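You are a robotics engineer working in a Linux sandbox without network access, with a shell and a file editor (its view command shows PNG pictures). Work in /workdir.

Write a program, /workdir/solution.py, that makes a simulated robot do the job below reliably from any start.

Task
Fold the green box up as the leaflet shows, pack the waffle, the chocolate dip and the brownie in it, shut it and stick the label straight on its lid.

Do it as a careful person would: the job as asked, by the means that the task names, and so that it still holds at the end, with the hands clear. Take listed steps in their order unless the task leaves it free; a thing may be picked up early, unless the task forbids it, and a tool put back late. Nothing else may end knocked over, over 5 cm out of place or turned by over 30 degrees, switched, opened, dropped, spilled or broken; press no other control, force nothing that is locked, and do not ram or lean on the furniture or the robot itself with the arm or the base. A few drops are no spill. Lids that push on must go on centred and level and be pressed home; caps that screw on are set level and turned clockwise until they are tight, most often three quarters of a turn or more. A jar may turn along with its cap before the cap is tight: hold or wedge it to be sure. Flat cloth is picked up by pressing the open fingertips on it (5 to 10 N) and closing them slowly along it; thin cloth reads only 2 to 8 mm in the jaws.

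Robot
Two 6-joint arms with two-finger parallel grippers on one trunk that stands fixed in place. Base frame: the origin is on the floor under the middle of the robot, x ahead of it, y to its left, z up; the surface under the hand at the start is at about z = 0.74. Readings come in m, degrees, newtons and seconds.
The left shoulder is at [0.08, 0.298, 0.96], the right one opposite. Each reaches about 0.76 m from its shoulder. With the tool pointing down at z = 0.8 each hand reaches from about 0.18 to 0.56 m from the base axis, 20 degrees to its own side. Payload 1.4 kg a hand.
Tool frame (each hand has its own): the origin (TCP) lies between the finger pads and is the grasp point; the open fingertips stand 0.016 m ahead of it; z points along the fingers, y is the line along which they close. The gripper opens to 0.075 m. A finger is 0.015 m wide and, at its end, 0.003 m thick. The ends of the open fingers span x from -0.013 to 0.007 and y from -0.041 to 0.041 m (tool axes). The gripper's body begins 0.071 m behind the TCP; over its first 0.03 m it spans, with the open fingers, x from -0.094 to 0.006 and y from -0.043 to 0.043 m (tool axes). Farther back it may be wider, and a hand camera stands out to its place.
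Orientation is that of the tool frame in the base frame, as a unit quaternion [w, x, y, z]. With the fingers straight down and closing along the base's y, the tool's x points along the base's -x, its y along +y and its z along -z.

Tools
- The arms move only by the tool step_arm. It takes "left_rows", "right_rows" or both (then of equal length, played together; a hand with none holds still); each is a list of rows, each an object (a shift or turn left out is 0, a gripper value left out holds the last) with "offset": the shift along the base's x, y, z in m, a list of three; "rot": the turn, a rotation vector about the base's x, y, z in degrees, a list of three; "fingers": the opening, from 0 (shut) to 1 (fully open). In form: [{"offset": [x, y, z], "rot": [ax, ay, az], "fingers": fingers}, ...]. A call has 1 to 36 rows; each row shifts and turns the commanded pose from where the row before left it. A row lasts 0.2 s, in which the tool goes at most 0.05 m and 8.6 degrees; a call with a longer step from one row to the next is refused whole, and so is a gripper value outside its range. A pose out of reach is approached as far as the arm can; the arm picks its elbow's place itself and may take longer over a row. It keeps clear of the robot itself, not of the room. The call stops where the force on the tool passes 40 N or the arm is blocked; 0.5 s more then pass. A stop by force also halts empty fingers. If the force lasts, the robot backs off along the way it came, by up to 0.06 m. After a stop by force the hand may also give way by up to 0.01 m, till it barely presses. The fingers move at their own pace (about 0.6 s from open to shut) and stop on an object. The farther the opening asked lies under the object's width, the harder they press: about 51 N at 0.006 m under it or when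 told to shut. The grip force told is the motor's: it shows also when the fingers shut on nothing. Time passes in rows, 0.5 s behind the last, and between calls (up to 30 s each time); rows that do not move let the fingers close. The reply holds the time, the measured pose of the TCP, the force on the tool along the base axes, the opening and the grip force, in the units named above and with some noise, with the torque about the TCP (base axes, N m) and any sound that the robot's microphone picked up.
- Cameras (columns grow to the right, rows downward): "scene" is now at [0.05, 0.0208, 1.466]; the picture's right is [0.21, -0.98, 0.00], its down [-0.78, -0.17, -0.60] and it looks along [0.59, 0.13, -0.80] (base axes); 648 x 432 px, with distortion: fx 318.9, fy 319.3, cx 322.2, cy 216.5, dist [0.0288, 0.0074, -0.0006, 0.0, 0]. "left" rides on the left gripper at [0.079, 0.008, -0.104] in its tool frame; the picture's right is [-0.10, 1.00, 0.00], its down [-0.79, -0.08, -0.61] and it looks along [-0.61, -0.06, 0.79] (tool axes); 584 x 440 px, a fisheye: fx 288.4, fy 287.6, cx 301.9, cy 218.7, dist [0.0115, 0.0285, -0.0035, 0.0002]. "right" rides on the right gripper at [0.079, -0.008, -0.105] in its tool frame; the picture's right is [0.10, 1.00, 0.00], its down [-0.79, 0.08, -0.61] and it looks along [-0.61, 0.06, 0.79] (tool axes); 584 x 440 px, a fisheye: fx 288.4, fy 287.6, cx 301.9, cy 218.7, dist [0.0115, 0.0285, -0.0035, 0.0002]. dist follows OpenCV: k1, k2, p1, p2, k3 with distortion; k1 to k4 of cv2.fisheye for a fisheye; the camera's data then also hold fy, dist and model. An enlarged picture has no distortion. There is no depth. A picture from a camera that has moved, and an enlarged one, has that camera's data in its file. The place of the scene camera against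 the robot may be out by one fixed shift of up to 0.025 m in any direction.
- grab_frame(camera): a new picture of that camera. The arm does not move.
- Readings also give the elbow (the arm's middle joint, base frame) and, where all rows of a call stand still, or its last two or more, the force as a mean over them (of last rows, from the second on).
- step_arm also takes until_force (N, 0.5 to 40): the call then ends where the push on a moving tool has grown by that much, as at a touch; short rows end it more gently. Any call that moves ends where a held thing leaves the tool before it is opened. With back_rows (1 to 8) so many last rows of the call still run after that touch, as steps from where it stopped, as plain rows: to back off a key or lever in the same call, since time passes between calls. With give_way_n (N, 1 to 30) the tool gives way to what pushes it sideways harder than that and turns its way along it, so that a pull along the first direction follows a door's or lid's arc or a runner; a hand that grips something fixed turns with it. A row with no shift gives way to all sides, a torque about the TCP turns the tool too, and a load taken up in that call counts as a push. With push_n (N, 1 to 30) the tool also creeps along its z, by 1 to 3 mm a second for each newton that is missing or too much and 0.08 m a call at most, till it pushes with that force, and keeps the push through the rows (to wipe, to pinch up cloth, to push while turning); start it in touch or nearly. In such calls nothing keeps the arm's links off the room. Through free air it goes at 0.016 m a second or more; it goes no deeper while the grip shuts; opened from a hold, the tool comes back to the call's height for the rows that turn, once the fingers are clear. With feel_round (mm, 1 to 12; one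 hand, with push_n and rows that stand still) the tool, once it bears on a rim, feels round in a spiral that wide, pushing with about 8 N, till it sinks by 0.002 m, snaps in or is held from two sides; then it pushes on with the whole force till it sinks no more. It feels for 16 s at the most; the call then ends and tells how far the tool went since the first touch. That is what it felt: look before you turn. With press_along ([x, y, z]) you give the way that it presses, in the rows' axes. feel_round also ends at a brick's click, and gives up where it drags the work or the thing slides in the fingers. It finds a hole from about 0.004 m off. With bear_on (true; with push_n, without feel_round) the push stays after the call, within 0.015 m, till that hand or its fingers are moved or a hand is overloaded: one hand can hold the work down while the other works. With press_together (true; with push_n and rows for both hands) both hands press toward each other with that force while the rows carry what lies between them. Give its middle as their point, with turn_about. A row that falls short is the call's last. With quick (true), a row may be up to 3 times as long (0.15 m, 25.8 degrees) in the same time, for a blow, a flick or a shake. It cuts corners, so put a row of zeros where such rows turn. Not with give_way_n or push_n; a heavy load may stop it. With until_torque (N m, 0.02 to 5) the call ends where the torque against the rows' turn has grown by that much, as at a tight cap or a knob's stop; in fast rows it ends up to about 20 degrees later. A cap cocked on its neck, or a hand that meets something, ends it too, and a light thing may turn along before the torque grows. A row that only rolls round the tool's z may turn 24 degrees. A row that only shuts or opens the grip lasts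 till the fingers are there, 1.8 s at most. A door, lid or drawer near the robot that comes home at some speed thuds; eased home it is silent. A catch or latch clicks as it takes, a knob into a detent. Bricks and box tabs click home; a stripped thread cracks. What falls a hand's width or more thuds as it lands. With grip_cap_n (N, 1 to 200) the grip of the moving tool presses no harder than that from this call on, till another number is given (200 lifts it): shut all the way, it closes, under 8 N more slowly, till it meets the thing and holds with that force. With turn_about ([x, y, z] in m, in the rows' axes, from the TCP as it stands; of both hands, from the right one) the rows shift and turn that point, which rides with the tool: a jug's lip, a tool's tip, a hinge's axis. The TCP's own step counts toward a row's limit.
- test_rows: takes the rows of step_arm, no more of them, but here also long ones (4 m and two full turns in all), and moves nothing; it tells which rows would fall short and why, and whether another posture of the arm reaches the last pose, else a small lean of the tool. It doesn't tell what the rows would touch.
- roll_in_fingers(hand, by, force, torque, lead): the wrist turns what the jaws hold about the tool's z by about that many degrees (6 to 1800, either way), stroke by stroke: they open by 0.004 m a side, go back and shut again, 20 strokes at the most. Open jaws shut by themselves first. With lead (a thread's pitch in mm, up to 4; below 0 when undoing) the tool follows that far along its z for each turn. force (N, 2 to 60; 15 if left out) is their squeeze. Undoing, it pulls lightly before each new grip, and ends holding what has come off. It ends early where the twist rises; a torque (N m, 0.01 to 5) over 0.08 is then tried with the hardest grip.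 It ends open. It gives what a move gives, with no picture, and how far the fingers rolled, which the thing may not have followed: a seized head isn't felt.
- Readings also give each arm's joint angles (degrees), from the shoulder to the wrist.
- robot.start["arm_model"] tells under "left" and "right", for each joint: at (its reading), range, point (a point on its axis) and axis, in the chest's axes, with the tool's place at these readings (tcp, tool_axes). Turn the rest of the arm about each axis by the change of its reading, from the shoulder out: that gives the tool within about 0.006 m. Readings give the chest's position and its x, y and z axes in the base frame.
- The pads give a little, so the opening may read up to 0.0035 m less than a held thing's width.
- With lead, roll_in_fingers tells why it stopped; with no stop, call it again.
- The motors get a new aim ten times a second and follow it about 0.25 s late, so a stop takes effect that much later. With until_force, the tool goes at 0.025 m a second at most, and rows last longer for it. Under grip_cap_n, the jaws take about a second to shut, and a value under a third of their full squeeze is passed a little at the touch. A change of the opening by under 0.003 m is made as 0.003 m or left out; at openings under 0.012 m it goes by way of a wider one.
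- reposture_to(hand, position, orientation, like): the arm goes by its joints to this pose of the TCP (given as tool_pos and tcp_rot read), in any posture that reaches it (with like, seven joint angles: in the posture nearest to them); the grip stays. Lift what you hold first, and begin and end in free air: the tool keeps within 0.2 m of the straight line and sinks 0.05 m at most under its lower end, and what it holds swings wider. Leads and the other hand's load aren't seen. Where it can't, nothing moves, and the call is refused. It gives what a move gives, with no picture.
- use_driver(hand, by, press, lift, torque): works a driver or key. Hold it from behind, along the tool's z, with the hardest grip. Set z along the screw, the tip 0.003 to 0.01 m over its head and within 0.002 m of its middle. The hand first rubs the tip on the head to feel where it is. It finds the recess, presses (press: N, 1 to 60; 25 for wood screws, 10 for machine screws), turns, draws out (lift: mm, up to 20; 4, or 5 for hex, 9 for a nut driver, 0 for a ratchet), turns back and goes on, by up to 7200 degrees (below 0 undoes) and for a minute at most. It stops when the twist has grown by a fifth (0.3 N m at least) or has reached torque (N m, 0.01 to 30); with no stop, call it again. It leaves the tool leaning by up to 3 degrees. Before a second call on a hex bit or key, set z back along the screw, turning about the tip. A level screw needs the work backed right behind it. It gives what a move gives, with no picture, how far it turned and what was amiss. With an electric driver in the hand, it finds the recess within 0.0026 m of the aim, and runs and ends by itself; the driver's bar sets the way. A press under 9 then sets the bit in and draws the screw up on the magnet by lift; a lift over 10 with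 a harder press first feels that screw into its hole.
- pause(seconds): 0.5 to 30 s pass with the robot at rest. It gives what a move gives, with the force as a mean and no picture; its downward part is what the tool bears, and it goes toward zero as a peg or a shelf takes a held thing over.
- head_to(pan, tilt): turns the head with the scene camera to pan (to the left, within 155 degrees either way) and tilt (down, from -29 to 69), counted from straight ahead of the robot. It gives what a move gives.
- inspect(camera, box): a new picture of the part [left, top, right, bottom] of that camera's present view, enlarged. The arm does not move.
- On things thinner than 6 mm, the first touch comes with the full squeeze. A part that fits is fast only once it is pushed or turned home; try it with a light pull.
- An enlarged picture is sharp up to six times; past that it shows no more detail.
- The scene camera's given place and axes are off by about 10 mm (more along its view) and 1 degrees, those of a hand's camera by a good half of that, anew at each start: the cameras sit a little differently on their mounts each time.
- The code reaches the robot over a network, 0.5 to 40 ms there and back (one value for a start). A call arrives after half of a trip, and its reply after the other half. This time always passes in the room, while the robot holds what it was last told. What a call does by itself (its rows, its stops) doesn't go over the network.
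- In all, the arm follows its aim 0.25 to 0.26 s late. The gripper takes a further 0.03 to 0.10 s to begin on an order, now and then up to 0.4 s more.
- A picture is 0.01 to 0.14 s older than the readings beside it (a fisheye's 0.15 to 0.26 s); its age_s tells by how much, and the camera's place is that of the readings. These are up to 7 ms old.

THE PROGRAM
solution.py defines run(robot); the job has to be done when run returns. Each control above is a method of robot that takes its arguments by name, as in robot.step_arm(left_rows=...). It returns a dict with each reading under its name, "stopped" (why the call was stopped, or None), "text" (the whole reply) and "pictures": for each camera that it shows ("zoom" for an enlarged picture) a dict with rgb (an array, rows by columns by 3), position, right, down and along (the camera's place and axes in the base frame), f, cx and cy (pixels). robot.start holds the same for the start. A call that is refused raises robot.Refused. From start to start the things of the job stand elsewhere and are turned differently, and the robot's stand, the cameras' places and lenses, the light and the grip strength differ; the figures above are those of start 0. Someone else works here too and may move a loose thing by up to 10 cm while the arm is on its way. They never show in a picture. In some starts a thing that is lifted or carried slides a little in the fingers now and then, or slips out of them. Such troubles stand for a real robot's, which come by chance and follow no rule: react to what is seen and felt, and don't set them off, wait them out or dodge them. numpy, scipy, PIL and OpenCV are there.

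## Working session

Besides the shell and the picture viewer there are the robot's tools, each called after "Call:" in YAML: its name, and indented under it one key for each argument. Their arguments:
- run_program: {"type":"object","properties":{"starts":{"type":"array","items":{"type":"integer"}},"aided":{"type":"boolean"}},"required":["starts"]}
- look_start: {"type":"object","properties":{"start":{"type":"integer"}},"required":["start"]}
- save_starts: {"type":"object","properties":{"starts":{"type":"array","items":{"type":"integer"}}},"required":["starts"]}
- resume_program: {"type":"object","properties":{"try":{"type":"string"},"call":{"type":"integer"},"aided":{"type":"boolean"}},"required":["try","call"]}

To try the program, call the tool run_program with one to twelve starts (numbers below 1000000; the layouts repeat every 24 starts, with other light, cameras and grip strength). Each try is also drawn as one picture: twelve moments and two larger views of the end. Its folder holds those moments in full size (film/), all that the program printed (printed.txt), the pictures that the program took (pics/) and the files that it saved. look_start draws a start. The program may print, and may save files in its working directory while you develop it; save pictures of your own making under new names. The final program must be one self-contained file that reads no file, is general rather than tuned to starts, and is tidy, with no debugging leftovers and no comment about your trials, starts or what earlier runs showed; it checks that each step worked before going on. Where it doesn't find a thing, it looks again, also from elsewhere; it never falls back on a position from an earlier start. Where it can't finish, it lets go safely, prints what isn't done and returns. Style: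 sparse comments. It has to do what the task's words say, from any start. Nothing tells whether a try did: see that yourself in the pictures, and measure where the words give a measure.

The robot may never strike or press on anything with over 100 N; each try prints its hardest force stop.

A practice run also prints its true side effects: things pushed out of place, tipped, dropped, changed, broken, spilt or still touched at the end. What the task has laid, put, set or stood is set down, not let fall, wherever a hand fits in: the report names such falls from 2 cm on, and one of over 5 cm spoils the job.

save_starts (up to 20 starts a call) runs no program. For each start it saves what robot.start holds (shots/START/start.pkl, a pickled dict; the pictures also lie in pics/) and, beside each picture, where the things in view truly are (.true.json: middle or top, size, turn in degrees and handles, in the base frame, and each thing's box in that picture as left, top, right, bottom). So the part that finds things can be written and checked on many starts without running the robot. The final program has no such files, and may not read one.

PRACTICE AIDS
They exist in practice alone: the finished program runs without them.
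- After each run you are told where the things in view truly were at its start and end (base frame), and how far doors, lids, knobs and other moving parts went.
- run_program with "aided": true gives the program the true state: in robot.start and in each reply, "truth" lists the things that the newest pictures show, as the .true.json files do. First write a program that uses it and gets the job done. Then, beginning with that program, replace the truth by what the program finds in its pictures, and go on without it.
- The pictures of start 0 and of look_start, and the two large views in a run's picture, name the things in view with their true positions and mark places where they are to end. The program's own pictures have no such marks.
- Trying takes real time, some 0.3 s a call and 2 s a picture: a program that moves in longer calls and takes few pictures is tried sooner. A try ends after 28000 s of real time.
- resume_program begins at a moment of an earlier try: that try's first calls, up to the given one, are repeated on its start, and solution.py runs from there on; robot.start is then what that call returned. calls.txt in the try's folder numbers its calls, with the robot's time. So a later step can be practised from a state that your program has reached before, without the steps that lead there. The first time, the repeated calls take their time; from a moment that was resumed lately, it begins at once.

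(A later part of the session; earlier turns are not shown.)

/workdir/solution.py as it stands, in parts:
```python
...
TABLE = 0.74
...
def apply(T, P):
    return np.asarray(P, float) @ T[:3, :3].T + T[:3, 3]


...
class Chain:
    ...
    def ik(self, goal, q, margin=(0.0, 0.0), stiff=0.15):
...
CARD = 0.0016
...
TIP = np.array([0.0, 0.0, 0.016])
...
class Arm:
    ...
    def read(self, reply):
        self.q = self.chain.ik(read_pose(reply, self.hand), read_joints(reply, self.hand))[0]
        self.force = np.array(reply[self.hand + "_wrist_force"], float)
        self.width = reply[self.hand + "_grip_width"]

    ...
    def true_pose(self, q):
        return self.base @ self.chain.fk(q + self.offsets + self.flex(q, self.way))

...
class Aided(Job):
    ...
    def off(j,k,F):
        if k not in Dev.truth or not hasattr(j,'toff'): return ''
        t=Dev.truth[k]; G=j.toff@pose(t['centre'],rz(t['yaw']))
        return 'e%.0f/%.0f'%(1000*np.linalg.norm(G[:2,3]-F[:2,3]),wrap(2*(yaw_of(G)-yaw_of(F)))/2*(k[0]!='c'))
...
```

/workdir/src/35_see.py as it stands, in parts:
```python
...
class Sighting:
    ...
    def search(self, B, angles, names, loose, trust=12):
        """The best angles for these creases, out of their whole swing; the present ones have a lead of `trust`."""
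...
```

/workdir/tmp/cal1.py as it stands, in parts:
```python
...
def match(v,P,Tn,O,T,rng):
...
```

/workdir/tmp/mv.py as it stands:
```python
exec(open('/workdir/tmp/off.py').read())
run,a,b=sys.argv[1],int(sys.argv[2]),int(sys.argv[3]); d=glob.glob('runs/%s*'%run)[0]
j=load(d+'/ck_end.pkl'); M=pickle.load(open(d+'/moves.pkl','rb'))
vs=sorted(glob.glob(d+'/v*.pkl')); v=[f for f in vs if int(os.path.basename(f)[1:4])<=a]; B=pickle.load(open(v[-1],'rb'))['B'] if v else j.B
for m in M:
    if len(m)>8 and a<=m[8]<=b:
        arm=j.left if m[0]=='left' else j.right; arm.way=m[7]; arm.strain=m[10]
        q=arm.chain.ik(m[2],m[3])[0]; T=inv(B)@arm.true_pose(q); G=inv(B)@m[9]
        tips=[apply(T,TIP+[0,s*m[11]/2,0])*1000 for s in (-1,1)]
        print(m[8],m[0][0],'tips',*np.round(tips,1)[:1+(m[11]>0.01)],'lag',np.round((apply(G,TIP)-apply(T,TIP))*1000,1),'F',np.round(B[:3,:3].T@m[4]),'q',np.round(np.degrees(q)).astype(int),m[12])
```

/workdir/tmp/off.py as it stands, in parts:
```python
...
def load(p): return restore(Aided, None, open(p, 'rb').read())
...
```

View /workdir/tmp/out.jpg

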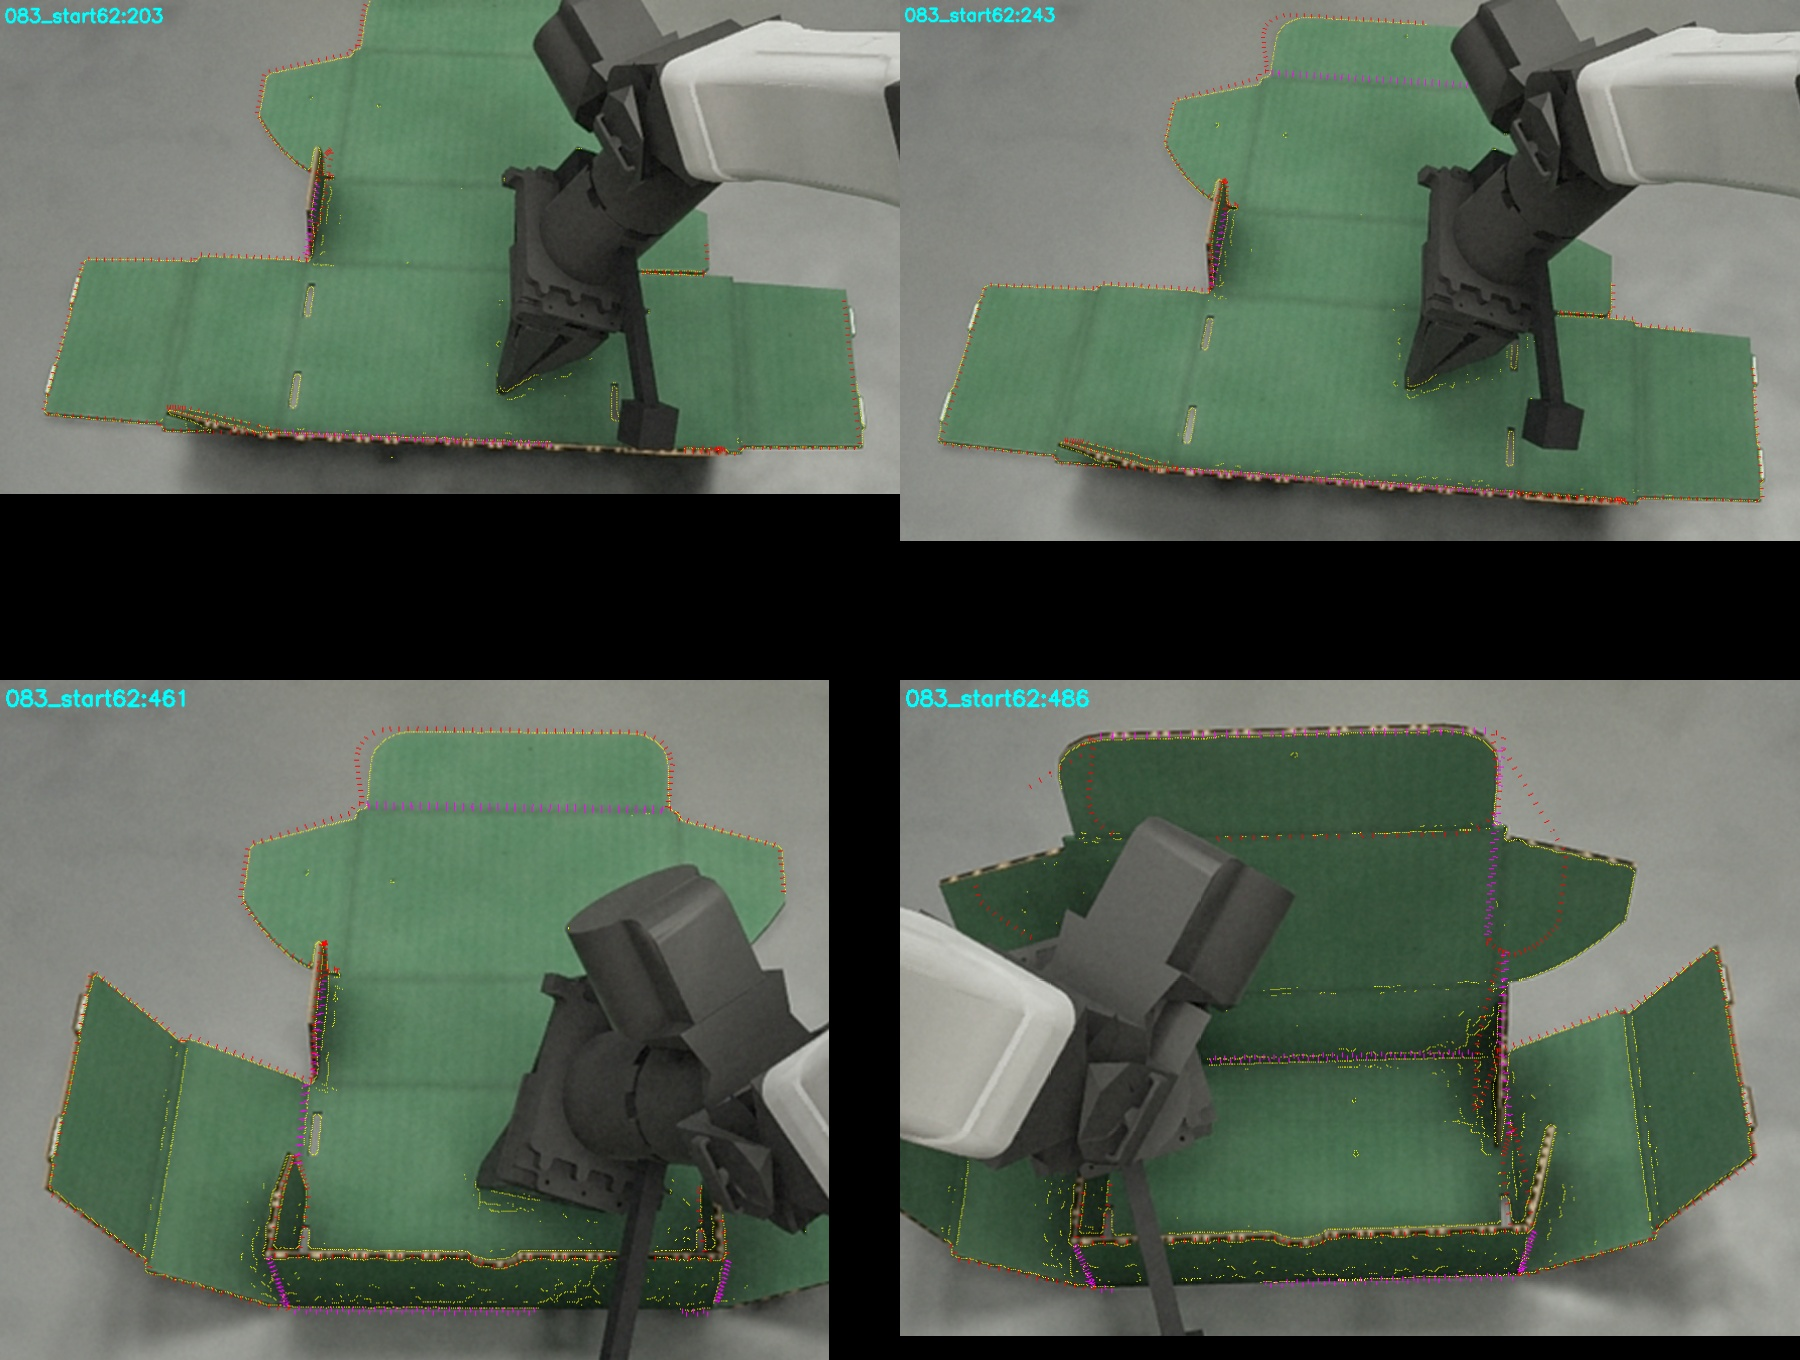

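```bash
cd /workdir && sed -n '196,198p' runs/083_start62/calls.txt | cut -c1-400; ls runs/083_start62 | grep -v "^v[0-9]" | tr '\n' ' '; python3 tmp/mv.py 083_start62 131 146 | grep " r " | cut -c1-150;  python3 tmp/mv.py 083_start62 156 190 | grep " r " | tail -3| cut -c1-150; python3 tmp/mv.py 083_start62 226 238 | cut -c1-150;python3 tmp/mv.py 083_start62 264 276 | cut -c1-150
```

```text
196 307.2 s step_arm
197 308.6 s step_arm
198 309.7 s step_arm
calls.txt ck_arrange.pkl ck_choose_place.pkl ck_clasped.pkl ck_end.pkl ck_fold_left.pkl ck_fold_right.pkl ck_fold_wings.pkl ck_free.pkl ck_get_bearings.pkl ck_lock_sides.pkl ck_pack_food.pkl ck_right.pkl ck_shut_lid.pkl ck_stick_label.pkl ck_survey.pkl ck_turn_for_packing.pkl ck_wall20.pkl film film.png log.txt moves.pkl pics printed.txt sheet0.jpg solution.py 138 r tips [29.8 19.4 13.7] lag [ 0.1  0.5 -1.7] F [-0. -0.  2.] q [30 57 74 33 64 31] 
139 r tips [29.3 19.2  1. ] lag [ 0.6  0.8 -1. ] F [ 0. -1.  2.] q [30 58 74 32 64 31] 
140 r tips [31.  20.4 -3.2] lag [-1.2 -0.4  3.2] F [-1.  2. 19.] q [30 59 74 32 65 31] 
141 r tips [31.3 20.5 -3.2] lag [-1.5 -0.5  3.2] F [-0.  1. 18.] q [30 59 74 32 65 31] 
144 r tips [31.2 20.5 -3.2] lag [-1.3 -0.5  3.2] F [-1.  1. 18.] q [30 59 74 32 65 31] 
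145 r tips [30.5 20.5 -3.2] lag [-0.7 -0.5  3.2] F [ 4. -2. 13.] q [30 59 74 31 65 31] 
146 r tips [30.4 20.2 -3.2] lag [-0.5 -0.3  3.2] F [ 4. -1. 13.] q [30 59 74 31 65 31] 
172 r tips [33.4 21.5 -3.3] lag [-2.2 -1.1  3.3] F [-0.  2. 20.] q [30 59 74 32 65 31] feL=35
173 r tips [33.6 21.4 -3.5] lag [-2.4 -1.   3.5] F [-1.  2. 20.] q [30 59 74 32 65 31] feL=43
174 r tips [33.6 21.4 -3.5] lag [-2.4 -1.   3.5] F [-1.  3. 19.] q [30 59 74 32 65 31] 
226 r tips [35.6 20.8  9.9] lag [-1.7  2.5  2.1] F [ 0. -0. -1.] q [29 55 77 31 64 33] 
227 r tips [34.9 21.9 10.2] lag [-1.1  1.5  1.8] F [-2.  4. -1.] q [29 55 77 30 64 33] 
228 r tips [35.  21.   1.4] lag [-1.1  2.2 -1.5] F [ 0. -1.  1.] q [29 56 77 29 64 33] 
229 r tips [36.5 21.4 -4.1] lag [-2.6  1.8  4.1] F [-2.  1. 19.] q [29 57 78 29 65 32] 
230 r tips [36.6 21.3 -4.1] lag [-2.7  1.9  4.1] F [-1.  1. 19.] q [29 57 78 29 65 32] 
232 l tips [ -42.6 -116.1   38. ] lag [4.8 8.6 0.2] F [0. 1. 2.] q [ 47  18 133  14  97 -43] 
233 l tips [ -38.2 -111.2   35.8] lag [0.4 3.7 2.3] F [-1. -2.  0.] q [ 47  19 132  13  97 -44] 
234 l tips [ -36.6 -106.8   39.3] lag [-1.3 -0.8 -1.1] F [-0. -0. -1.] q [ 46  19 132  13  97 -45] 
235 l tips [-43.1 -93.2  34.9] lag [5.2 6.7 3.2] F [ 0. -1.  2.] q [ 46  20 133   8 100 -47] 
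236 l tips [-39.  -59.1  53.2] lag [1.  5.3 0.6] F [-2. -4.  2.] q [ 42  21 126  13  98 -50] F=94
237 l tips [-38.1 -32.9  43.8] lag [-0.   5.4  0.5] F [ 1. -0.  2.] q [ 39  26 122  11  97 -53] F=124 feL=1
238 r tips [35.5 22.7 -4.2] lag [-1.6  0.5  4.1] F [-0.  1. 17.] q [29 57 78 28 65 32] F=96 feL=10
264 r tips [34.  22.2 10.5] lag [-0.4  0.1  1.5] F [ 1. -2. -1.] q [29 56 76 29 64 33] 
265 r tips [34.5 21.1  0.7] lag [-0.7  1.  -0.6] F [-0.  0.  2.] q [29 57 77 28 64 33] 
266 r tips [35.2 20.5 -4.2] lag [-1.4  1.6  4.2] F [-0. -1. 20.] q [29 58 77 28 64 32] 
267 r tips [35.2 20.4 -4.3] lag [-1.4  1.7  4.3] F [-0. -0. 20.] q [29 58 77 28 64 32] 
269 l tips [ -42.1 -110.4   40.1] lag [3.4 6.  0.1] F [2. 1. 1.] q [ 46  18 131  16  98 -43] 
270 l tips [ -38.3 -106.8   38.8] lag [-0.4  2.4  1.3] F [ 1. -1.  2.] q [ 46  19 132  13  98 -44] 
271 l tips [-39.1 -89.5  39.5] lag [0.4 6.1 0.6] F [-0. -0.  2.] q [ 46  20 132  10 101 -46] 
272 l tips [-37.7 -58.2  54.4] lag [-0.9  3.4 -0.6] F [-2. -5.  0.] q [ 42  21 126  13  99 -49] F=94
273 l tips [-36.9 -28.7  45.2] lag [-1.7  0.2 -0.9] F [-2. -4.  1.] q [ 39  26 121  12  98 -52] F=124 feL=1
274 l tips [-36.4 -14.7  36.8] lag [-2.2  1.1 -4.7] F [-2. -8.  6.] q [ 35  32 110  24  91 -54] F=139 feL=-7 feR=-8
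275 l tips [-35.9  -7.1  28.1] lag [ -2.7   1.2 -11.7] F [-2. -9. 20.] q [ 34  34 109  23  91 -54] F=150 feL=-36 feR=-35
276 l tips [-36.4  -2.7  17.6] lag [-2.2 -3.2 -1.2] F [ 1. -5. 21.] q [ 34  36 109  20  91 -55] F=162 feL=-77 feR=-77
```

```bash
cd /workdir && grep -a "look outer\| up " runs/081_start62/log.txt | head -8 | cut -c1-150; python3 tmp/mv.py 083_start62 293 303 | grep " l " | cut -c1-150; echo; python3 tmp/mv.py 083_start62 352 362 | grep " l " | cut -c1-150; for r in runs/08[01]_*; do echo -n "$(grep -ac 'look outerL' $r/log.txt)/$(grep -ac 'look outerR' $r/log.txt) "; done
```

```text
[211] up box [0.416, 0.048, 0.741] -87 tilt 0 | F=82 feL=92 oL=68 tL=45 iL=10 feR=-43 beR=1 l tip [-52.5   1.3 123.1] err [-4.9  1.3  2. ] F [-4. -5. 
[214] look outerL [421.  39.] -88 F=82 feL=92 beL=96 oL=32 tL=25? iL=4? feR=-43 beR=1
[254] up box [0.417, 0.048, 0.741] -86 tilt 0 | F=76 feL=92 beL=96 oL=32 tL=25 iL=4 feR=92 beR=95 r tip [ 46.4  -2.1 122. ] err [-1.2 -2.1  0.9] F [ 3
[257] look outerR [423.  40.] -88 F=76 feL=92 beL=96 oL=32 tL=25 iL=4 feR=92 beR=95 tR=20? iR=4? wR=1?
[266] up box [0.417, 0.048, 0.741] -86 tilt 0 | F=76 feL=92 beL=96 oL=32 tL=25 feR=92 oR=72 tR=40 iR=12 r tip [ 50.6  -1.1 122.2] err [ 3.  -1.1  1.1]
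[269] look outerR [423.  40.] -88 F=76 feL=92 beL=96 oL=32 tL=25 iL=4 feR=92 beR=95 oR=34 tR=24? iR=6? wR=1?
[341] look outerL [423.  44.] -86 F=86 B=88 feL=89? beL=96 oL=31? tL=25? iL=4? feR=90 beR=90 oR=90 tR=90 iR=90 wR=1
293 l tips [-177.5   -5.5   10. ] [-252.4   -6.4    8.5] lag [ 0.   5.  -3.6] F [-0.  0.  2.] q [ 4 46 91 49 89  7] 
294 l tips [-177.9   -6.4    1.5] [-252.8   -7.5    0.6] lag [0.4 6.  4.6] F [-1. -3.  1.] q [ 4 47 91 48 90  7] 
295 l tips [-178.2   -0.5    2.9] [-253.1   -0.6    1.9] lag [ 0.7 -0.4  3.3] F [-0. -0. -2.] q [ 4 47 90 48 90  6] 
296 l tips [-178.6   -3.8   -3.4] [-253.3   -3.8   -4.4] lag [5.  2.8 1.6] F [-2. -1.  6.] q [ 4 47 91 47 90  6] tL=0
297 l tips [-170.    -3.3   -3.3] [-245.    -3.4   -5. ] lag [4.5 2.4 1.8] F [-9. -4.  4.] q [ 5 48 90 47 89  7] 
298 l tips [-169.5   -3.9   -3.5] [-244.5   -3.7   -5.2] lag [6.1 2.9 2. ] F [-12.  -4.   3.] q [ 5 48 90 47 89  7] 
299 l tips [-159.    -3.    38.9] [-233.9   -2.9   36.8] lag [-1.8  2.  -1.3] F [-6. -1. -3.] q [ 6 43 88 54 89  8] iL=12 tL=12 oL=6
300 l tips [-124.5   -3.2   57.1] [-198.5   -3.2   45. ] lag [-20.4   2.3  -1.4] F [-0. -0. -1.] q [ 8 42 87 55 81 10] tL=-0 oL=1 iL=-0
301 l tips [-106.2   -2.2   71.2] [-180.1   -2.8   59.5] lag [-8.9  1.7 -1.8] F [ 0. -0. -2.] q [10 41 85 57 82 13] 
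302 l tips [-87.5  -2.6  94.3] [-161.8   -3.2   84.8] lag [-1.   2.2  0.2] F [-0.  0. -2.] q [13 40 81 63 84 16] 
303 l tips [-12.4  -3.  129.5] [-86.7  -3.5 120.1] lag [ 2.   2.8 -3.7] F [-2. -4. -1.] q [23 43 67 72 84 25] 

352 l tips [-176.2   -6.1   10.5] [-251.1   -6.8    9. ] lag [-0.5  6.3 -4.1] F [1. 0. 2.] q [ 5 45 91 49 90  8] 
353 l tips [-176.    -7.1    2.3] [-250.9   -7.9    1. ] lag [-0.7  7.3  4. ] F [-1. -3.  2.] q [ 5 47 91 48 90  7] 
354 l tips [-175.6    0.7    4.8] [-250.4    0.9    3.4] lag [-1.1 -1.   1.5] F [-0. -0. -2.] q [ 5 47 90 48 90  7] 
355 l tips [-175.6   -3.8   -3.4] [-250.3   -3.7   -4.5] lag [2.9 3.6 1.6] F [-1. -1.  6.] q [ 5 47 91 46 90  7] 
356 l tips [-174.    -3.9   -3. ] [-248.    -3.6   -4.2] lag [8.8 3.6 1.3] F [-11.  -3.   8.] q [ 5 48 90 47 89  7] 
357 l tips [-167.3   -3.7   -3. ] [-242.3   -3.6   -4.6] lag [4.7 3.5 1.5] F [-13.  -3.   4.] q [ 6 48 90 47 89  8] 
358 l tips [-147.7   -3.    43.5] [-222.6   -2.7   38.2] lag [-12.6   2.7  -4.3] F [-5. -1.  1.] q [ 7 43 88 55 87  9] iL=16 tL=30
359 l tips [-140.8   -2.8   56.9] [-215.4   -2.6   49. ] lag [-3.5  2.5 -3.3] F [-3. -1. -1.] q [ 7 42 87 57 84  9] tL=35 oL=3
360 l tips [-116.    -1.9   70. ] [-190.3   -2.3   60.2] lag [ 1.4  2.  -1.5] F [-3. -0. -1.] q [10 41 86 58 83 13] tL=52 oL=8
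361 l tips [-92.4  -1.3  93.2] [-167.    -2.    84.8] lag [4.3 1.6 0.8] F [-1. -0. -1.] q [13 40 81 63 85 16] iL=13 tL=50 oL=27
362 l tips [-12.6  -2.2 128.5] [-87.   -2.6 120. ] lag [ 2.6  2.4 -3.1] F [-4. -4. -1.] q [23 43 67 72 85 26] oL=21 tL=24
2/6 2/2 2/6 3/2 0/0 2/2 1/6 2/2 1/2 1/1 1/2 3/3 2/2 2/2 2/1 2/2 2/2 2/2 
```

```bash
cd /workdir && for r in "313 315" "327 329" "342 344"; do python3 tmp/mv.py 083_start62 $r | grep " l " | sed 's/q \[.*\]//; s/tips \[[^]]*\]//' | cut -c1-150; done; echo;  python3 tmp/mv.py 083_start40 199 205 | grep " l " | sed 's/q \[.*\]//; s/tips \[[^]]*\]//'; echo; python3 tmp/mv.py 081_start62 204 209 | grep " l " | sed 's/q \[.*\]//; s/tips \[[^]]*\]//'
```

```text
313 l  [-244.1   -2.1   -5. ] lag [6.2 1.7 1.7] F [-14.  -3.   4.]  
314 l  [-199.1   -1.8   33.7] lag [-35.7   1.8  -2.7] F [ 0. -0. -2.]  
315 l  [-196.8   -2.8   45.9] lag [-21.5   2.7  -2.5] F [-0. -1. -2.]  
327 l  [-241.8   -6.2   -4.7] lag [3.4 5.8 1.4] F [-13.  -5.   6.]  
328 l  [-193.    -6.2   30.9] lag [-42.1   6.1  -0.7] F [ 0. -1. -1.]  
329 l  [-196.2   -6.3   44.1] lag [-22.6   5.9  -0.8] F [ 1. -1. -2.]  
342 l  [-241.4   -2.4   -4.6] lag [5.7 2.2 1.6] F [-15.  -5.   4.]  
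343 l  [-224.    -1.4   40.4] lag [-9.   1.1 -5.9] F [-5. -2. -1.]  iL=14 tL=24
344 l  [-193.6   -1.4   45.3] lag [-22.5   1.3  -1.9] F [ 0. -0. -2.]  tL=6 iL=-1

199 l  [-245.8   -3.9   -4.9] lag [6.8 2.5 1.8] F [-11.  -2.   8.]  
200 l  [-240.2   -3.6   -4.7] lag [2.6 2.1 1.6] F [-12.  -0.   4.]  
201 l  [-233.5   -2.7   31.7] lag [-1.4  1.2  3.8] F [-6.  0. -1.]  iL=10 tL=10 oL=6
202 l  [-228.1   -2.5   45.1] lag [9.6 1.  2.4] F [-4.  0. -1.]  iL=14 tL=15 oL=8
203 l  [-195.3   -1.9   58.2] lag [6.8 0.8 2.2] F [-2.  0. -1.]  iL=17 tL=54 oL=0
204 l  [-170.7   -1.8   79.5] lag [8.6 0.7 6.8] F [-2.  0. -2.]  iL=15 tL=60 oL=14
205 l  [-88.5   0.  114.9] lag [ 4.7 -0.6  2.3] F [-2. -4. -0.]  oL=15 tL=28

204 l  [-244.5   -1.1   -1.7] lag [ 4.   1.  -1.6] F [-10.  -4.   5.]  
205 l  [-243.    -1.8   -1.7] lag [ 4.5  1.7 -1.7] F [-11.  -2.   3.]  
206 l  [-232.4   -1.9   35.6] lag [-3.4  1.9 -0.5] F [-5. -0. -0.]  iL=9 tL=9 oL=7
207 l  [-227.9   -0.9   47.2] lag [8.5 0.8 0. ] F [-5.  0. -0.]  iL=14 tL=14
208 l  [-195.8    0.    60.6] lag [ 6.4 -0.2 -0.7] F [-2.  1. -1.]  iL=15 tL=48 oL=5
209 l  [-169.9    0.2   83.7] lag [ 6.8 -0.4  2.3] F [-2. -1. -2.]  iL=13 tL=52 oL=21
```

```bash
cd /workdir && cat > tmp/hz.py <<'E'
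exec(open('/workdir/tmp/off.py').read())
for d in sorted(sum([glob.glob('runs/%s*'%r) for r in sys.argv[1:]],[])):
    try: j=load(d+'/ck_end.pkl'); M=pickle.load(open(d+'/moves.pkl','rb'))
    except Exception as e: continue
    out={'left':[],'right':[]}
    for m in M:
        arm=j.left if m[0]=='left' else j.right
        if m[11]<0.003 and 10<m[4][2]<25 and apply(m[9],TIP)[2]<TABLE+0.003:
            arm.way=m[7]; arm.strain=m[10]; out[m[0]].append((apply(arm.true_pose(arm.chain.ik(m[2],m[3])[0]),TIP)[2]-TABLE-CARD)*1000)
    print(d[5:],*['%s %.1f±%.1f'%(k[0],np.median(v),np.std(v)) for k,v in out.items() if v])
E
OMP_NUM_THREADS=1 python3 tmp/hz.py 081 082 083; diff <(sed -n '/^def outline_points/,/^def slid/p' src_bak_082/30_calib.py) <(sed -n '/^def outline_points/,/^def slid/p' src/30_calib.py); grep -n "self.light\|self.green\|smooth" runs/081_start62/solution.py | head; grep -a "calibrated" runs/081_start{40,62}/log.txt
```

```text
081_start27 l 1.9±1.2 r -0.0±0.9
081_start32 l 2.2±1.1 r -0.8±2.0
081_start35 l 1.9±1.5 r -2.0±1.8
081_start40 l 1.2±2.3 r -0.9±1.1
081_start45 l 0.8±1.9 r -1.9±2.2
081_start49 l 1.7±0.8 r -1.0±0.8
081_start53 l 1.5±1.7 r 0.6±1.0
081_start54 l 1.0±0.6 r -1.3±1.2
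081_start55 l 2.3±0.9 r -4.7±1.8
081_start62 l 2.9±2.2 r -2.1±1.8
082_start40 l -2.1±0.8 r -0.5±0.4
082_start62 l 0.4±1.8 r 0.1±1.4
083_start40 l 0.9±3.0 r -0.9±0.9
083_start62 l 1.4±1.2 r -3.0±1.7
89c89
<     return blank, fit
---
>     return blank
257:        self.smooth = cv2.GaussianBlur(self.rgb.astype(np.float32), (0, 0), 0.7)
258:        r, g, b = np.moveaxis(self.smooth, -1, 0)
259:        self.light = (r + g + b) / 3
260:        self.green = g - (r + b) / 2
261:        self.greenness = np.minimum(g - r, 1.6 * (g - b)) / (g + 12)
2077:    w = job.wide; keep = {k: w.__dict__.pop(k) for k in ('rgb', 'smooth', 'light', 'green', 'greenness') if k in w.__dict__}
runs/081_start40/log.txt:[41] calibrated [9, 9] [True, True] 0.49
runs/081_start62/log.txt:[41] calibrated [9, 9] [True, True] 0.51
```

```bash
cd /workdir && grep -a -A17 "CKPT free" runs/081_start40/log.txt | sed 's/tilt 0 | //; s/feL.*tL=[0-9]* //' | cut -c1-200; grep -a -B5 "CKPT free" runs/081_start40/log.txt | cut -c1-150; awk -F'[][]' '$2>=321 && $2<=342' runs/083_start40/log.txt | grep -ao "^\[[0-9]*\] [a-z]* \|box \[[^]]*\] -[0-9]*" | paste - - | tr '\n' ';'; python3 tmp/mv.py 083_start40 322 343 | grep " l " | cut -c1-150
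```

```text
[343] CKPT free call 343
[345] roll box [0.421, 0.072, 0.742] -92 iL=5 beR=95 oR=69 tR=39 iR=8 wR=1 r tip [133.1  16.5  98. ] err [-1.7 -1.5  1.5] F [ 3. -3.  1.] w62
[346] roll box [0.419, 0.073, 0.742] -93 feR=90 beR=95 oR=84 tR=49 iR=11 wR=1 r tip [89.7 13.4 77. ] err [-5.8 -4.6  0.6] F [ 0. -1.  3.] w63
[347] roll box [0.419, 0.075, 0.741] -93 feR=94 beR=97 oR=90 tR=44 iR=10 r tip [83.7 10.9 75.5] err [-3.2 -7.1  5.5] F [11. -4.  7.] w48
[348] roll box [0.419, 0.077, 0.741] -93 feR=95 beR=100 oR=91 tR=57 iR=12 wR=-2 r tip [83.4 12.4 69.4] err [-6.8 -5.6  7.5] F [ 8. -3.  9.] w36
[349] roll box [0.419, 0.078, 0.742] -94 feR=93 beR=95 oR=90 tR=97 iR=29 wR=-2 r tip [78.5 11.6 43.4] err [-8.3 -6.4 -1.5] F [ 3. -0.  4.] w38
[350] roll box [0.419, 0.078, 0.742] -94 iL=5 feR=92 beR=94 oR=90 tR=99 iR=43 r tip [75.4 14.8 23.4] err [-13.2  -3.2   3. ] F [ 5. -3.  3.] w49
[353] shut box [0.421, 0.079, 0.741] -93 iL=5 feR=90 beR=90 oR=90 tR=69 iR=111 r tip [91.1 17.5 21.7] err [ 2.5 -0.5  1.4] F [ 4. -1.  8.] w13
[356] down 0 box [0.42, 0.08, 0.741] -93 iL=5 feR=90 beR=90 oR=90 tR=79 iR=102 r tip [91.1 16.9 21.4] err [-8.9 -1.1 -0.6] F [-3.  0. 14.] w10
[357] TEXT ['heard: click, click']
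[358] leaned 2 box [0.421, 0.079, 0.742] -93 iL=5 feR=90 beR=90 oR=90 tR=81 iR=98 r tip [93.8 21.2 18.3] err [-6.2 -8.8  1.3] F [-4.  1. -1.] w11
[359] palm 2 box [0.422, 0.079, 0.741] -93 iL=5 feR=90 beR=90 oR=90 tR=88 iR=93 r tip [93.1 25.4 15.6] err [-6.9 -4.6  5.6] F [-0. -2. 17.] w11
[360] palm 2 box [0.422, 0.079, 0.741] -93 iL=5 feR=90 beR=90 oR=90 tR=88 iR=93 r tip [92.9 25.1 15.6] err [-7.1 -4.9  5.6] F [ 1. -4. 26.] w11
[361] palm 2 box [0.422, 0.079, 0.741] -93 iL=5 feR=90 beR=90 oR=90 tR=88 iR=93 r tip [95.4 22.3 10.9] err [-4.6 -7.7  0.9] F [ 1. -3. 31.] w11
[368] look outerL [425.  79.] -92 F=88 B=89 lid=-1 feL=82? beL=94 oL=30? tL=29? iL=5? feR=90 beR=90 oR=90 tR=88 iR=92 wR=-2
[368] CKPT right call 368
[370] roll box [0.421, 0.079, 0.746] -92 tilt 2 | beL=94 oL=72 tL=38 iL=7 feR=90 beR=90 oR=90 tR=89 iR=92 l tip [-135.2   19.9   94.3] err [-0.4  1.9 -2.2] F [-2.  1.  0.] w62
[371] roll box [0.42, 0.079, 0.745] -92 tilt 2 | iL=9 feR=90 beR=90 oR=90 tR=89 iR=92 l tip [-91.8  20.2  76.1] err [ 3.7  2.2 -0.4] F [-1. -3.  3.] w62
[333] wall 75 0.67 box [0.421, 0.071, 0.741] -91 tilt 0 | F=86 B=64 feL=91 beL=106 oL=33 tL=29 iL=5 feR=90 beR=95 l tip [-89.5  36.1  43. ] err [ 0.  
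[334] wall 88 0.65 box [0.421, 0.071, 0.741] -91 tilt 0 | F=86 B=82 feL=91 beL=107 oL=33 tL=29 iL=5 feR=90 beR=95 l tip [-89.1  20.1  32.6] err [-1.4 
[335] wall 96 0.58 box [0.421, 0.071, 0.741] -91 tilt 0 | F=86 B=92 feL=91 beL=107 oL=33 tL=29 iL=5 feR=90 beR=95 l tip [-88.4  13.   24.9] err [-0.9 
[341] look back [425.  72.] -91 F=86 B=92 lid=-1 feL=83 beL=98 oL=33 tL=29 iL=5 feR=90? beR=95 oR=31? tR=27? iR=5? wR=1?
[343] look back [425.  72.] -91 F=86 B=88 lid=-1 feL=83 beL=98 oL=33 tL=29 iL=5 feR=90? beR=95 oR=31? tR=27? iR=5? wR=1?
[343] CKPT free call 343
[321] look 	[325] roll ;box [0.426, 0.071, 0.742] -93	[326] roll ;box [0.426, 0.071, 0.741] -93	[327] roll ;box [0.426, 0.072, 0.741] -93	[328] roll ;box [0.426, 0.074, 0.741] -93	[329] roll ;box [0.426, 0.075, 0.741] -93	[330] roll ;box [0.426, 0.075, 0.741] -93	[333] shut ;box [0.426, 0.075, 0.741] -93	[336] down ;box [0.425, 0.075, 0.741] -94	[338] leaned ;box [0.426, 0.075, 0.742] -93	[339] palm ;box [0.428, 0.074, 0.741] -92	[340] palm ;box [0.428, 0.074, 0.741] -92	[341] palm ;box [0.428, 0.074, 0.741] -92	[342] palm ;box [0.428, 0.074, 0.741] -92	;322 l tips [-80.3  18.9  28.5] lag [-1.  -1.9  1.2] F [ 0. -3. 10.] q [ 29  30 118   6 118  42] 
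323 l tips [-86.9  16.2  28.2] lag [-1.  -1.3  1.5] F [ 1. -1.  9.] q [ 27  28 123  -1 113  32] beL=104
325 l tips [-86.6  15.8  28. ] lag [-1.5 -0.9  1.6] F [-0. -1. 11.] q [ 27  28 123  -2 112  32] iR=6 tR=38
326 l tips [-86.   16.1  28.3] lag [-2.2 -1.2  1.4] F [-2. -3. 11.] q [ 27  28 123  -2 112  32] tR=47 iR=10 oR=87
327 l tips [-86.2  16.4  28.4] lag [-1.9 -1.5  1.2] F [-7.  0.  6.] q [ 27  28 123  -1 113  33] tR=45 beL=105 oR=91 beR=109 feR=97
328 l tips [-86.4  16.2  28.6] lag [-1.6 -1.3  1.1] F [-5. -1.  7.] q [ 27  28 123  -1 113  33] tR=60 iR=11 beR=111 feR=98 wR=-2
329 l tips [-86.6  16.2  28.7] lag [-1.5 -1.3  1. ] F [-3. -1.  9.] q [ 27  28 123  -1 113  33] tR=85 iR=51 beR=96 feR=92
330 l tips [-86.8  15.7  28.3] lag [-1.2 -0.8  1.4] F [-2. -0. 10.] q [ 27  28 123  -1 113  33] iR=49 tR=88
331 l tips [-87.6  15.8  28.3] lag [-0.5 -0.9  1.4] F [ 1. -2. 13.] q [ 27  28 123  -1 113  32] iR=50 oR=88 beR=92 tR=90 feR=89
```

```bash
cd /workdir && cat > tmp/roll.py <<'E'
import re,glob,sys
for d in sorted(sum([glob.glob('runs/%s*'%r) for r in sys.argv[1:]],[])):
    L=[l for l in open(d+'/log.txt',errors='ignore') if re.match(r'\[\d+\] (roll|shut|down|leaned|palm) ',l)]
    for i,l in enumerate(L):
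        if ' shut ' not in l: continue
        c='R' if ' r tip' in l else 'L'
        def f(l):
            g=lambda k:(re.search(r' %s%s=(-?\d+)'%(k,c),l) or [0,'?'])[1]
            t=re.search(r'tip \[([^]]*)\]',l)[1].split()
            return '%s/%s/%s z%.0f w%s'%(g('o'),g('t'),g('i'),float(t[2]),l.split('w')[-1].strip())
        rest=[]
        for m in L[i+1:]:
            if ' roll ' in m: break
            rest.append(m)
        print(d[5:],c,' | '.join(f(x) for x in L[i-3:i+1]),'->',*( [f(rest[0]),'clicks',rest[-1].split()[2]] if rest else []))
E
python3 tmp/roll.py 079 080 081 083
```

```text
079_start0 L 88/58/18 z68 w37 | 90/69/56 z50 w36 | 90/67/82 z17 w48 | 90/63/117 z17 w15 -> 90/62/118 z17 w9 clicks 0
079_start0 L 90/38/79 z55 w36 | 90/44/98 z35 w37 | 90/46/99 z8 w50 | 90/58/122 z9 w15 -> 90/60/120 z10 w9 clicks 0
079_start0 L 90/45/85 z47 w36 | 90/48/102 z26 w35 | 90/48/97 z6 w50 | 90/58/122 z8 w15 -> 90/60/119 z9 w9 clicks 0
079_start0 L 90/39/82 z54 w34 | 90/44/97 z36 w37 | 90/45/100 z8 w50 | 90/58/122 z9 w15 -> 90/60/120 z10 w9 clicks 0
079_start13 L 90/66/19 z62 w36 | 90/66/75 z37 w36 | 89/63/85 z15 w51 | 90/62/118 z16 w15 -> 90/61/119 z17 w9 clicks 0
079_start13 L 90/45/88 z45 w36 | 90/50/98 z27 w36 | 90/47/101 z8 w50 | 90/59/121 z10 w15 -> 90/61/119 z12 w10 clicks 2
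079_start13 R 90/64/18 z64 w36 | 90/99/35 z38 w37 | 90/99/49 z16 w50 | 90/69/111 z17 w16 -> 90/80/101 z16 w9 clicks 2
079_start16 L 90/63/13 z66 w37 | 90/67/63 z45 w36 | 89/65/82 z17 w50 | 90/65/114 z18 w15 -> 90/63/117 z20 w9 clicks 2
079_start16 R 90/66/11 z66 w37 | 90/99/25 z46 w35 | 90/99/47 z20 w47 | 90/69/111 z19 w14 -> 90/77/103 z20 w9 clicks 2
079_start19 L 90/64/14 z68 w37 | 90/99/30 z46 w35 | 90/99/52 z18 w48 | 90/68/112 z20 w15 -> 90/69/111 z20 w9 clicks 0
079_start19 R 90/63/16 z68 w36 | 90/99/29 z44 w37 | 90/99/45 z24 w50 | 90/69/111 z21 w16 -> 90/78/102 z19 w9 clicks 2
079_start6 L 90/64/14 z65 w37 | 90/99/28 z45 w35 | 90/99/51 z12 w48 | 90/68/112 z15 w14 -> 90/69/111 z15 w9 clicks 2
079_start6 R 90/60/10 z72 w37 | 90/99/13 z53 w37 | 90/99/38 z31 w50 | 90/70/111 z26 w15 -> 90/78/103 z24 w9 clicks 2
079_start9 L 90/49/21 z71 w36 | 90/63/54 z54 w37 | 90/63/84 z22 w50 | 90/63/117 z23 w14 -> 90/61/119 z20 w9 clicks 0
079_start9 L 90/40/87 z50 w36 | 90/45/98 z32 w37 | 90/47/102 z8 w48 | 90/58/121 z10 w14 -> 90/60/119 z12 w10 clicks 0
079_start9 L 90/40/87 z50 w34 | 90/45/100 z31 w37 | 90/46/100 z9 w50 | 90/58/121 z11 w14 -> 90/60/119 z13 w10 clicks 0
079_start9 L 90/40/82 z52 w36 | 90/44/99 z34 w36 | 90/46/100 z11 w50 | 90/58/122 z13 w15 -> 90/60/120 z15 w9 clicks 0
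080_start25 R 63/14/-4 z55 w35 | 64/28/3 z32 w37 | 91/32/1 z30 w48 | 91/37/2 z16 w0 ->
080_start25 R 91/57/18 z66 w37 | 91/59/70 z46 w36 | 90/60/78 z27 w48 | 90/63/117 z17 w9 -> 90/59/119 z18 w10 clicks 0
080_start25 R 83/45/78 z54 w36 | 90/50/90 z37 w36 | 89/49/92 z18 w50 | 90/58/122 z16 w9 -> 90/55/119 z17 w15 clicks 0
080_start25 R 86/46/84 z56 w36 | 90/50/93 z38 w36 | 90/48/92 z19 w50 | 90/58/122 z15 w9 -> 90/54/119 z15 w16 clicks 0
080_start28 R 90/61/14 z63 w36 | 90/99/32 z39 w36 | 90/99/48 z16 w49 | 90/69/111 z18 w15 -> 90/80/100 z14 w10 clicks 2
080_start28 L 90/66/14 z65 w36 | 90/99/33 z43 w35 | 90/99/46 z20 w50 | 90/70/110 z20 w16 -> 90/78/102 z21 w9 clicks 2
080_start30 R 91/74/34 z56 w34 | 91/73/63 z40 w36 | 90/75/74 z17 w48 | 90/67/113 z17 w16 -> 90/68/112 z15 w9 clicks 2
080_start30 L 90/68/18 z63 w36 | 90/99/34 z41 w36 | 90/99/50 z16 w49 | 90/72/109 z18 w16 -> 90/78/102 z18 w9 clicks 2
080_start37 R 90/67/19 z61 w37 | 90/99/31 z42 w35 | 90/99/50 z12 w49 | 90/71/109 z14 w14 -> 90/80/100 z14 w9 clicks 2
080_start37 L 90/62/15 z68 w36 | 90/99/29 z45 w37 | 90/99/47 z22 w48 | 90/69/111 z22 w16 -> 90/80/100 z21 w9 clicks 2
080_start38 R 35/17/? z51 w36 | 35/?/? z30 w36 | 35/?/? z24 w49 | 33/17/? z16 w0 ->
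080_start38 R 90/45/14 z70 w36 | 91/61/60 z51 w36 | 90/56/83 z26 w48 | 90/58/122 z20 w9 -> 90/52/119 z22 w16 clicks 0
080_start38 R 90/41/86 z53 w36 | 90/45/97 z36 w36 | 88/44/99 z16 w49 | 90/59/121 z14 w9 -> 90/55/118 z14 w16 clicks 0
080_start47 R 90/65/15 z66 w37 | 90/97/30 z46 w36 | 90/98/46 z22 w48 | 90/70/110 z20 w13 -> 90/80/100 z18 w10 clicks 2
080_start47 L 90/67/15 z65 w36 | 90/99/26 z47 w36 | 90/99/49 z16 w49 | 90/69/111 z18 w13 -> 90/79/101 z14 w10 clicks 2
081_start40 R 91/57/12 z69 w36 | 90/97/29 z43 w38 | 90/99/43 z23 w49 | 90/69/111 z22 w13 -> 90/79/102 z21 w10 clicks 2
081_start40 L 90/66/12 z68 w36 | 90/100/23 z47 w37 | 90/99/50 z16 w48 | 90/69/111 z17 w14 -> 90/78/103 z13 w10 clicks 2
081_start45 R 90/65/13 z67 w37 | 90/99/35 z40 w37 | 90/99/46 z18 w48 | 90/69/111 z19 w11 -> 90/78/103 z18 w10 clicks 2
081_start45 L 90/98/13 z62 w37 | 90/99/38 z44 w35 | 90/99/47 z18 w50 | 90/70/110 z19 w12 -> 90/80/100 z10 w10 clicks 2
081_start53 R 91/70/16 z62 w36 | 89/95/52 z33 w31 | 90/98/53 z13 w48 | 90/69/111 z15 w15 -> 90/75/105 z16 w9 clicks 2
081_start53 L 90/70/14 z64 w37 | 90/100/35 z41 w36 | 90/99/51 z16 w49 | 90/68/112 z19 w16 -> 90/80/100 z17 w9 clicks 2
081_start55 R 90/67/13 z63 w37 | 90/99/34 z39 w36 | 90/99/43 z19 w50 | 90/70/110 z16 w14 -> 90/80/100 z14 w10 clicks 2
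081_start55 L 90/67/13 z65 w37 | 90/100/27 z46 w35 | 90/99/48 z18 w50 | 90/69/111 z20 w16 -> 90/79/101 z19 w9 clicks 2
081_start62 R 91/70/17 z63 w36 | 90/93/44 z38 w36 | 90/96/52 z17 w50 | 90/69/111 z18 w16 -> 90/80/100 z10 w10 clicks 2
081_start62 L 90/67/13 z65 w37 | 90/99/28 z46 w35 | 90/99/48 z19 w50 | 90/72/108 z20 w16 -> 90/78/102 z22 w9 clicks 2
083_start40 R 91/60/11 z68 w37 | 90/85/51 z40 w35 | 90/88/49 z24 w50 | 90/88/76 z21 w22 -> 89/83/84 z25 w19 clicks 0
083_start40 R 90/62/53 z52 w36 | 90/73/62 z39 w36 | 90/72/64 z23 w49 | 90/80/88 z22 w18 -> 89/74/94 z25 w20 clicks 0
083_start62 R 91/76/19 z60 w33 | 90/87/51 z38 w35 | 89/92/52 z14 w51 | 90/70/110 z13 w10 -> 90/69/111 z14 w10 clicks 2
083_start62 L 90/93/13 z72 w35 | 90/99/40 z50 w36 | 90/99/46 z23 w50 | 90/85/80 z24 w27 ->
083_start62 L 90/59/66 z50 w36 | 90/70/75 z33 w35 | 90/70/79 z12 w50 | 90/68/112 z14 w16 -> 90/78/102 z12 w9 clicks 2
```

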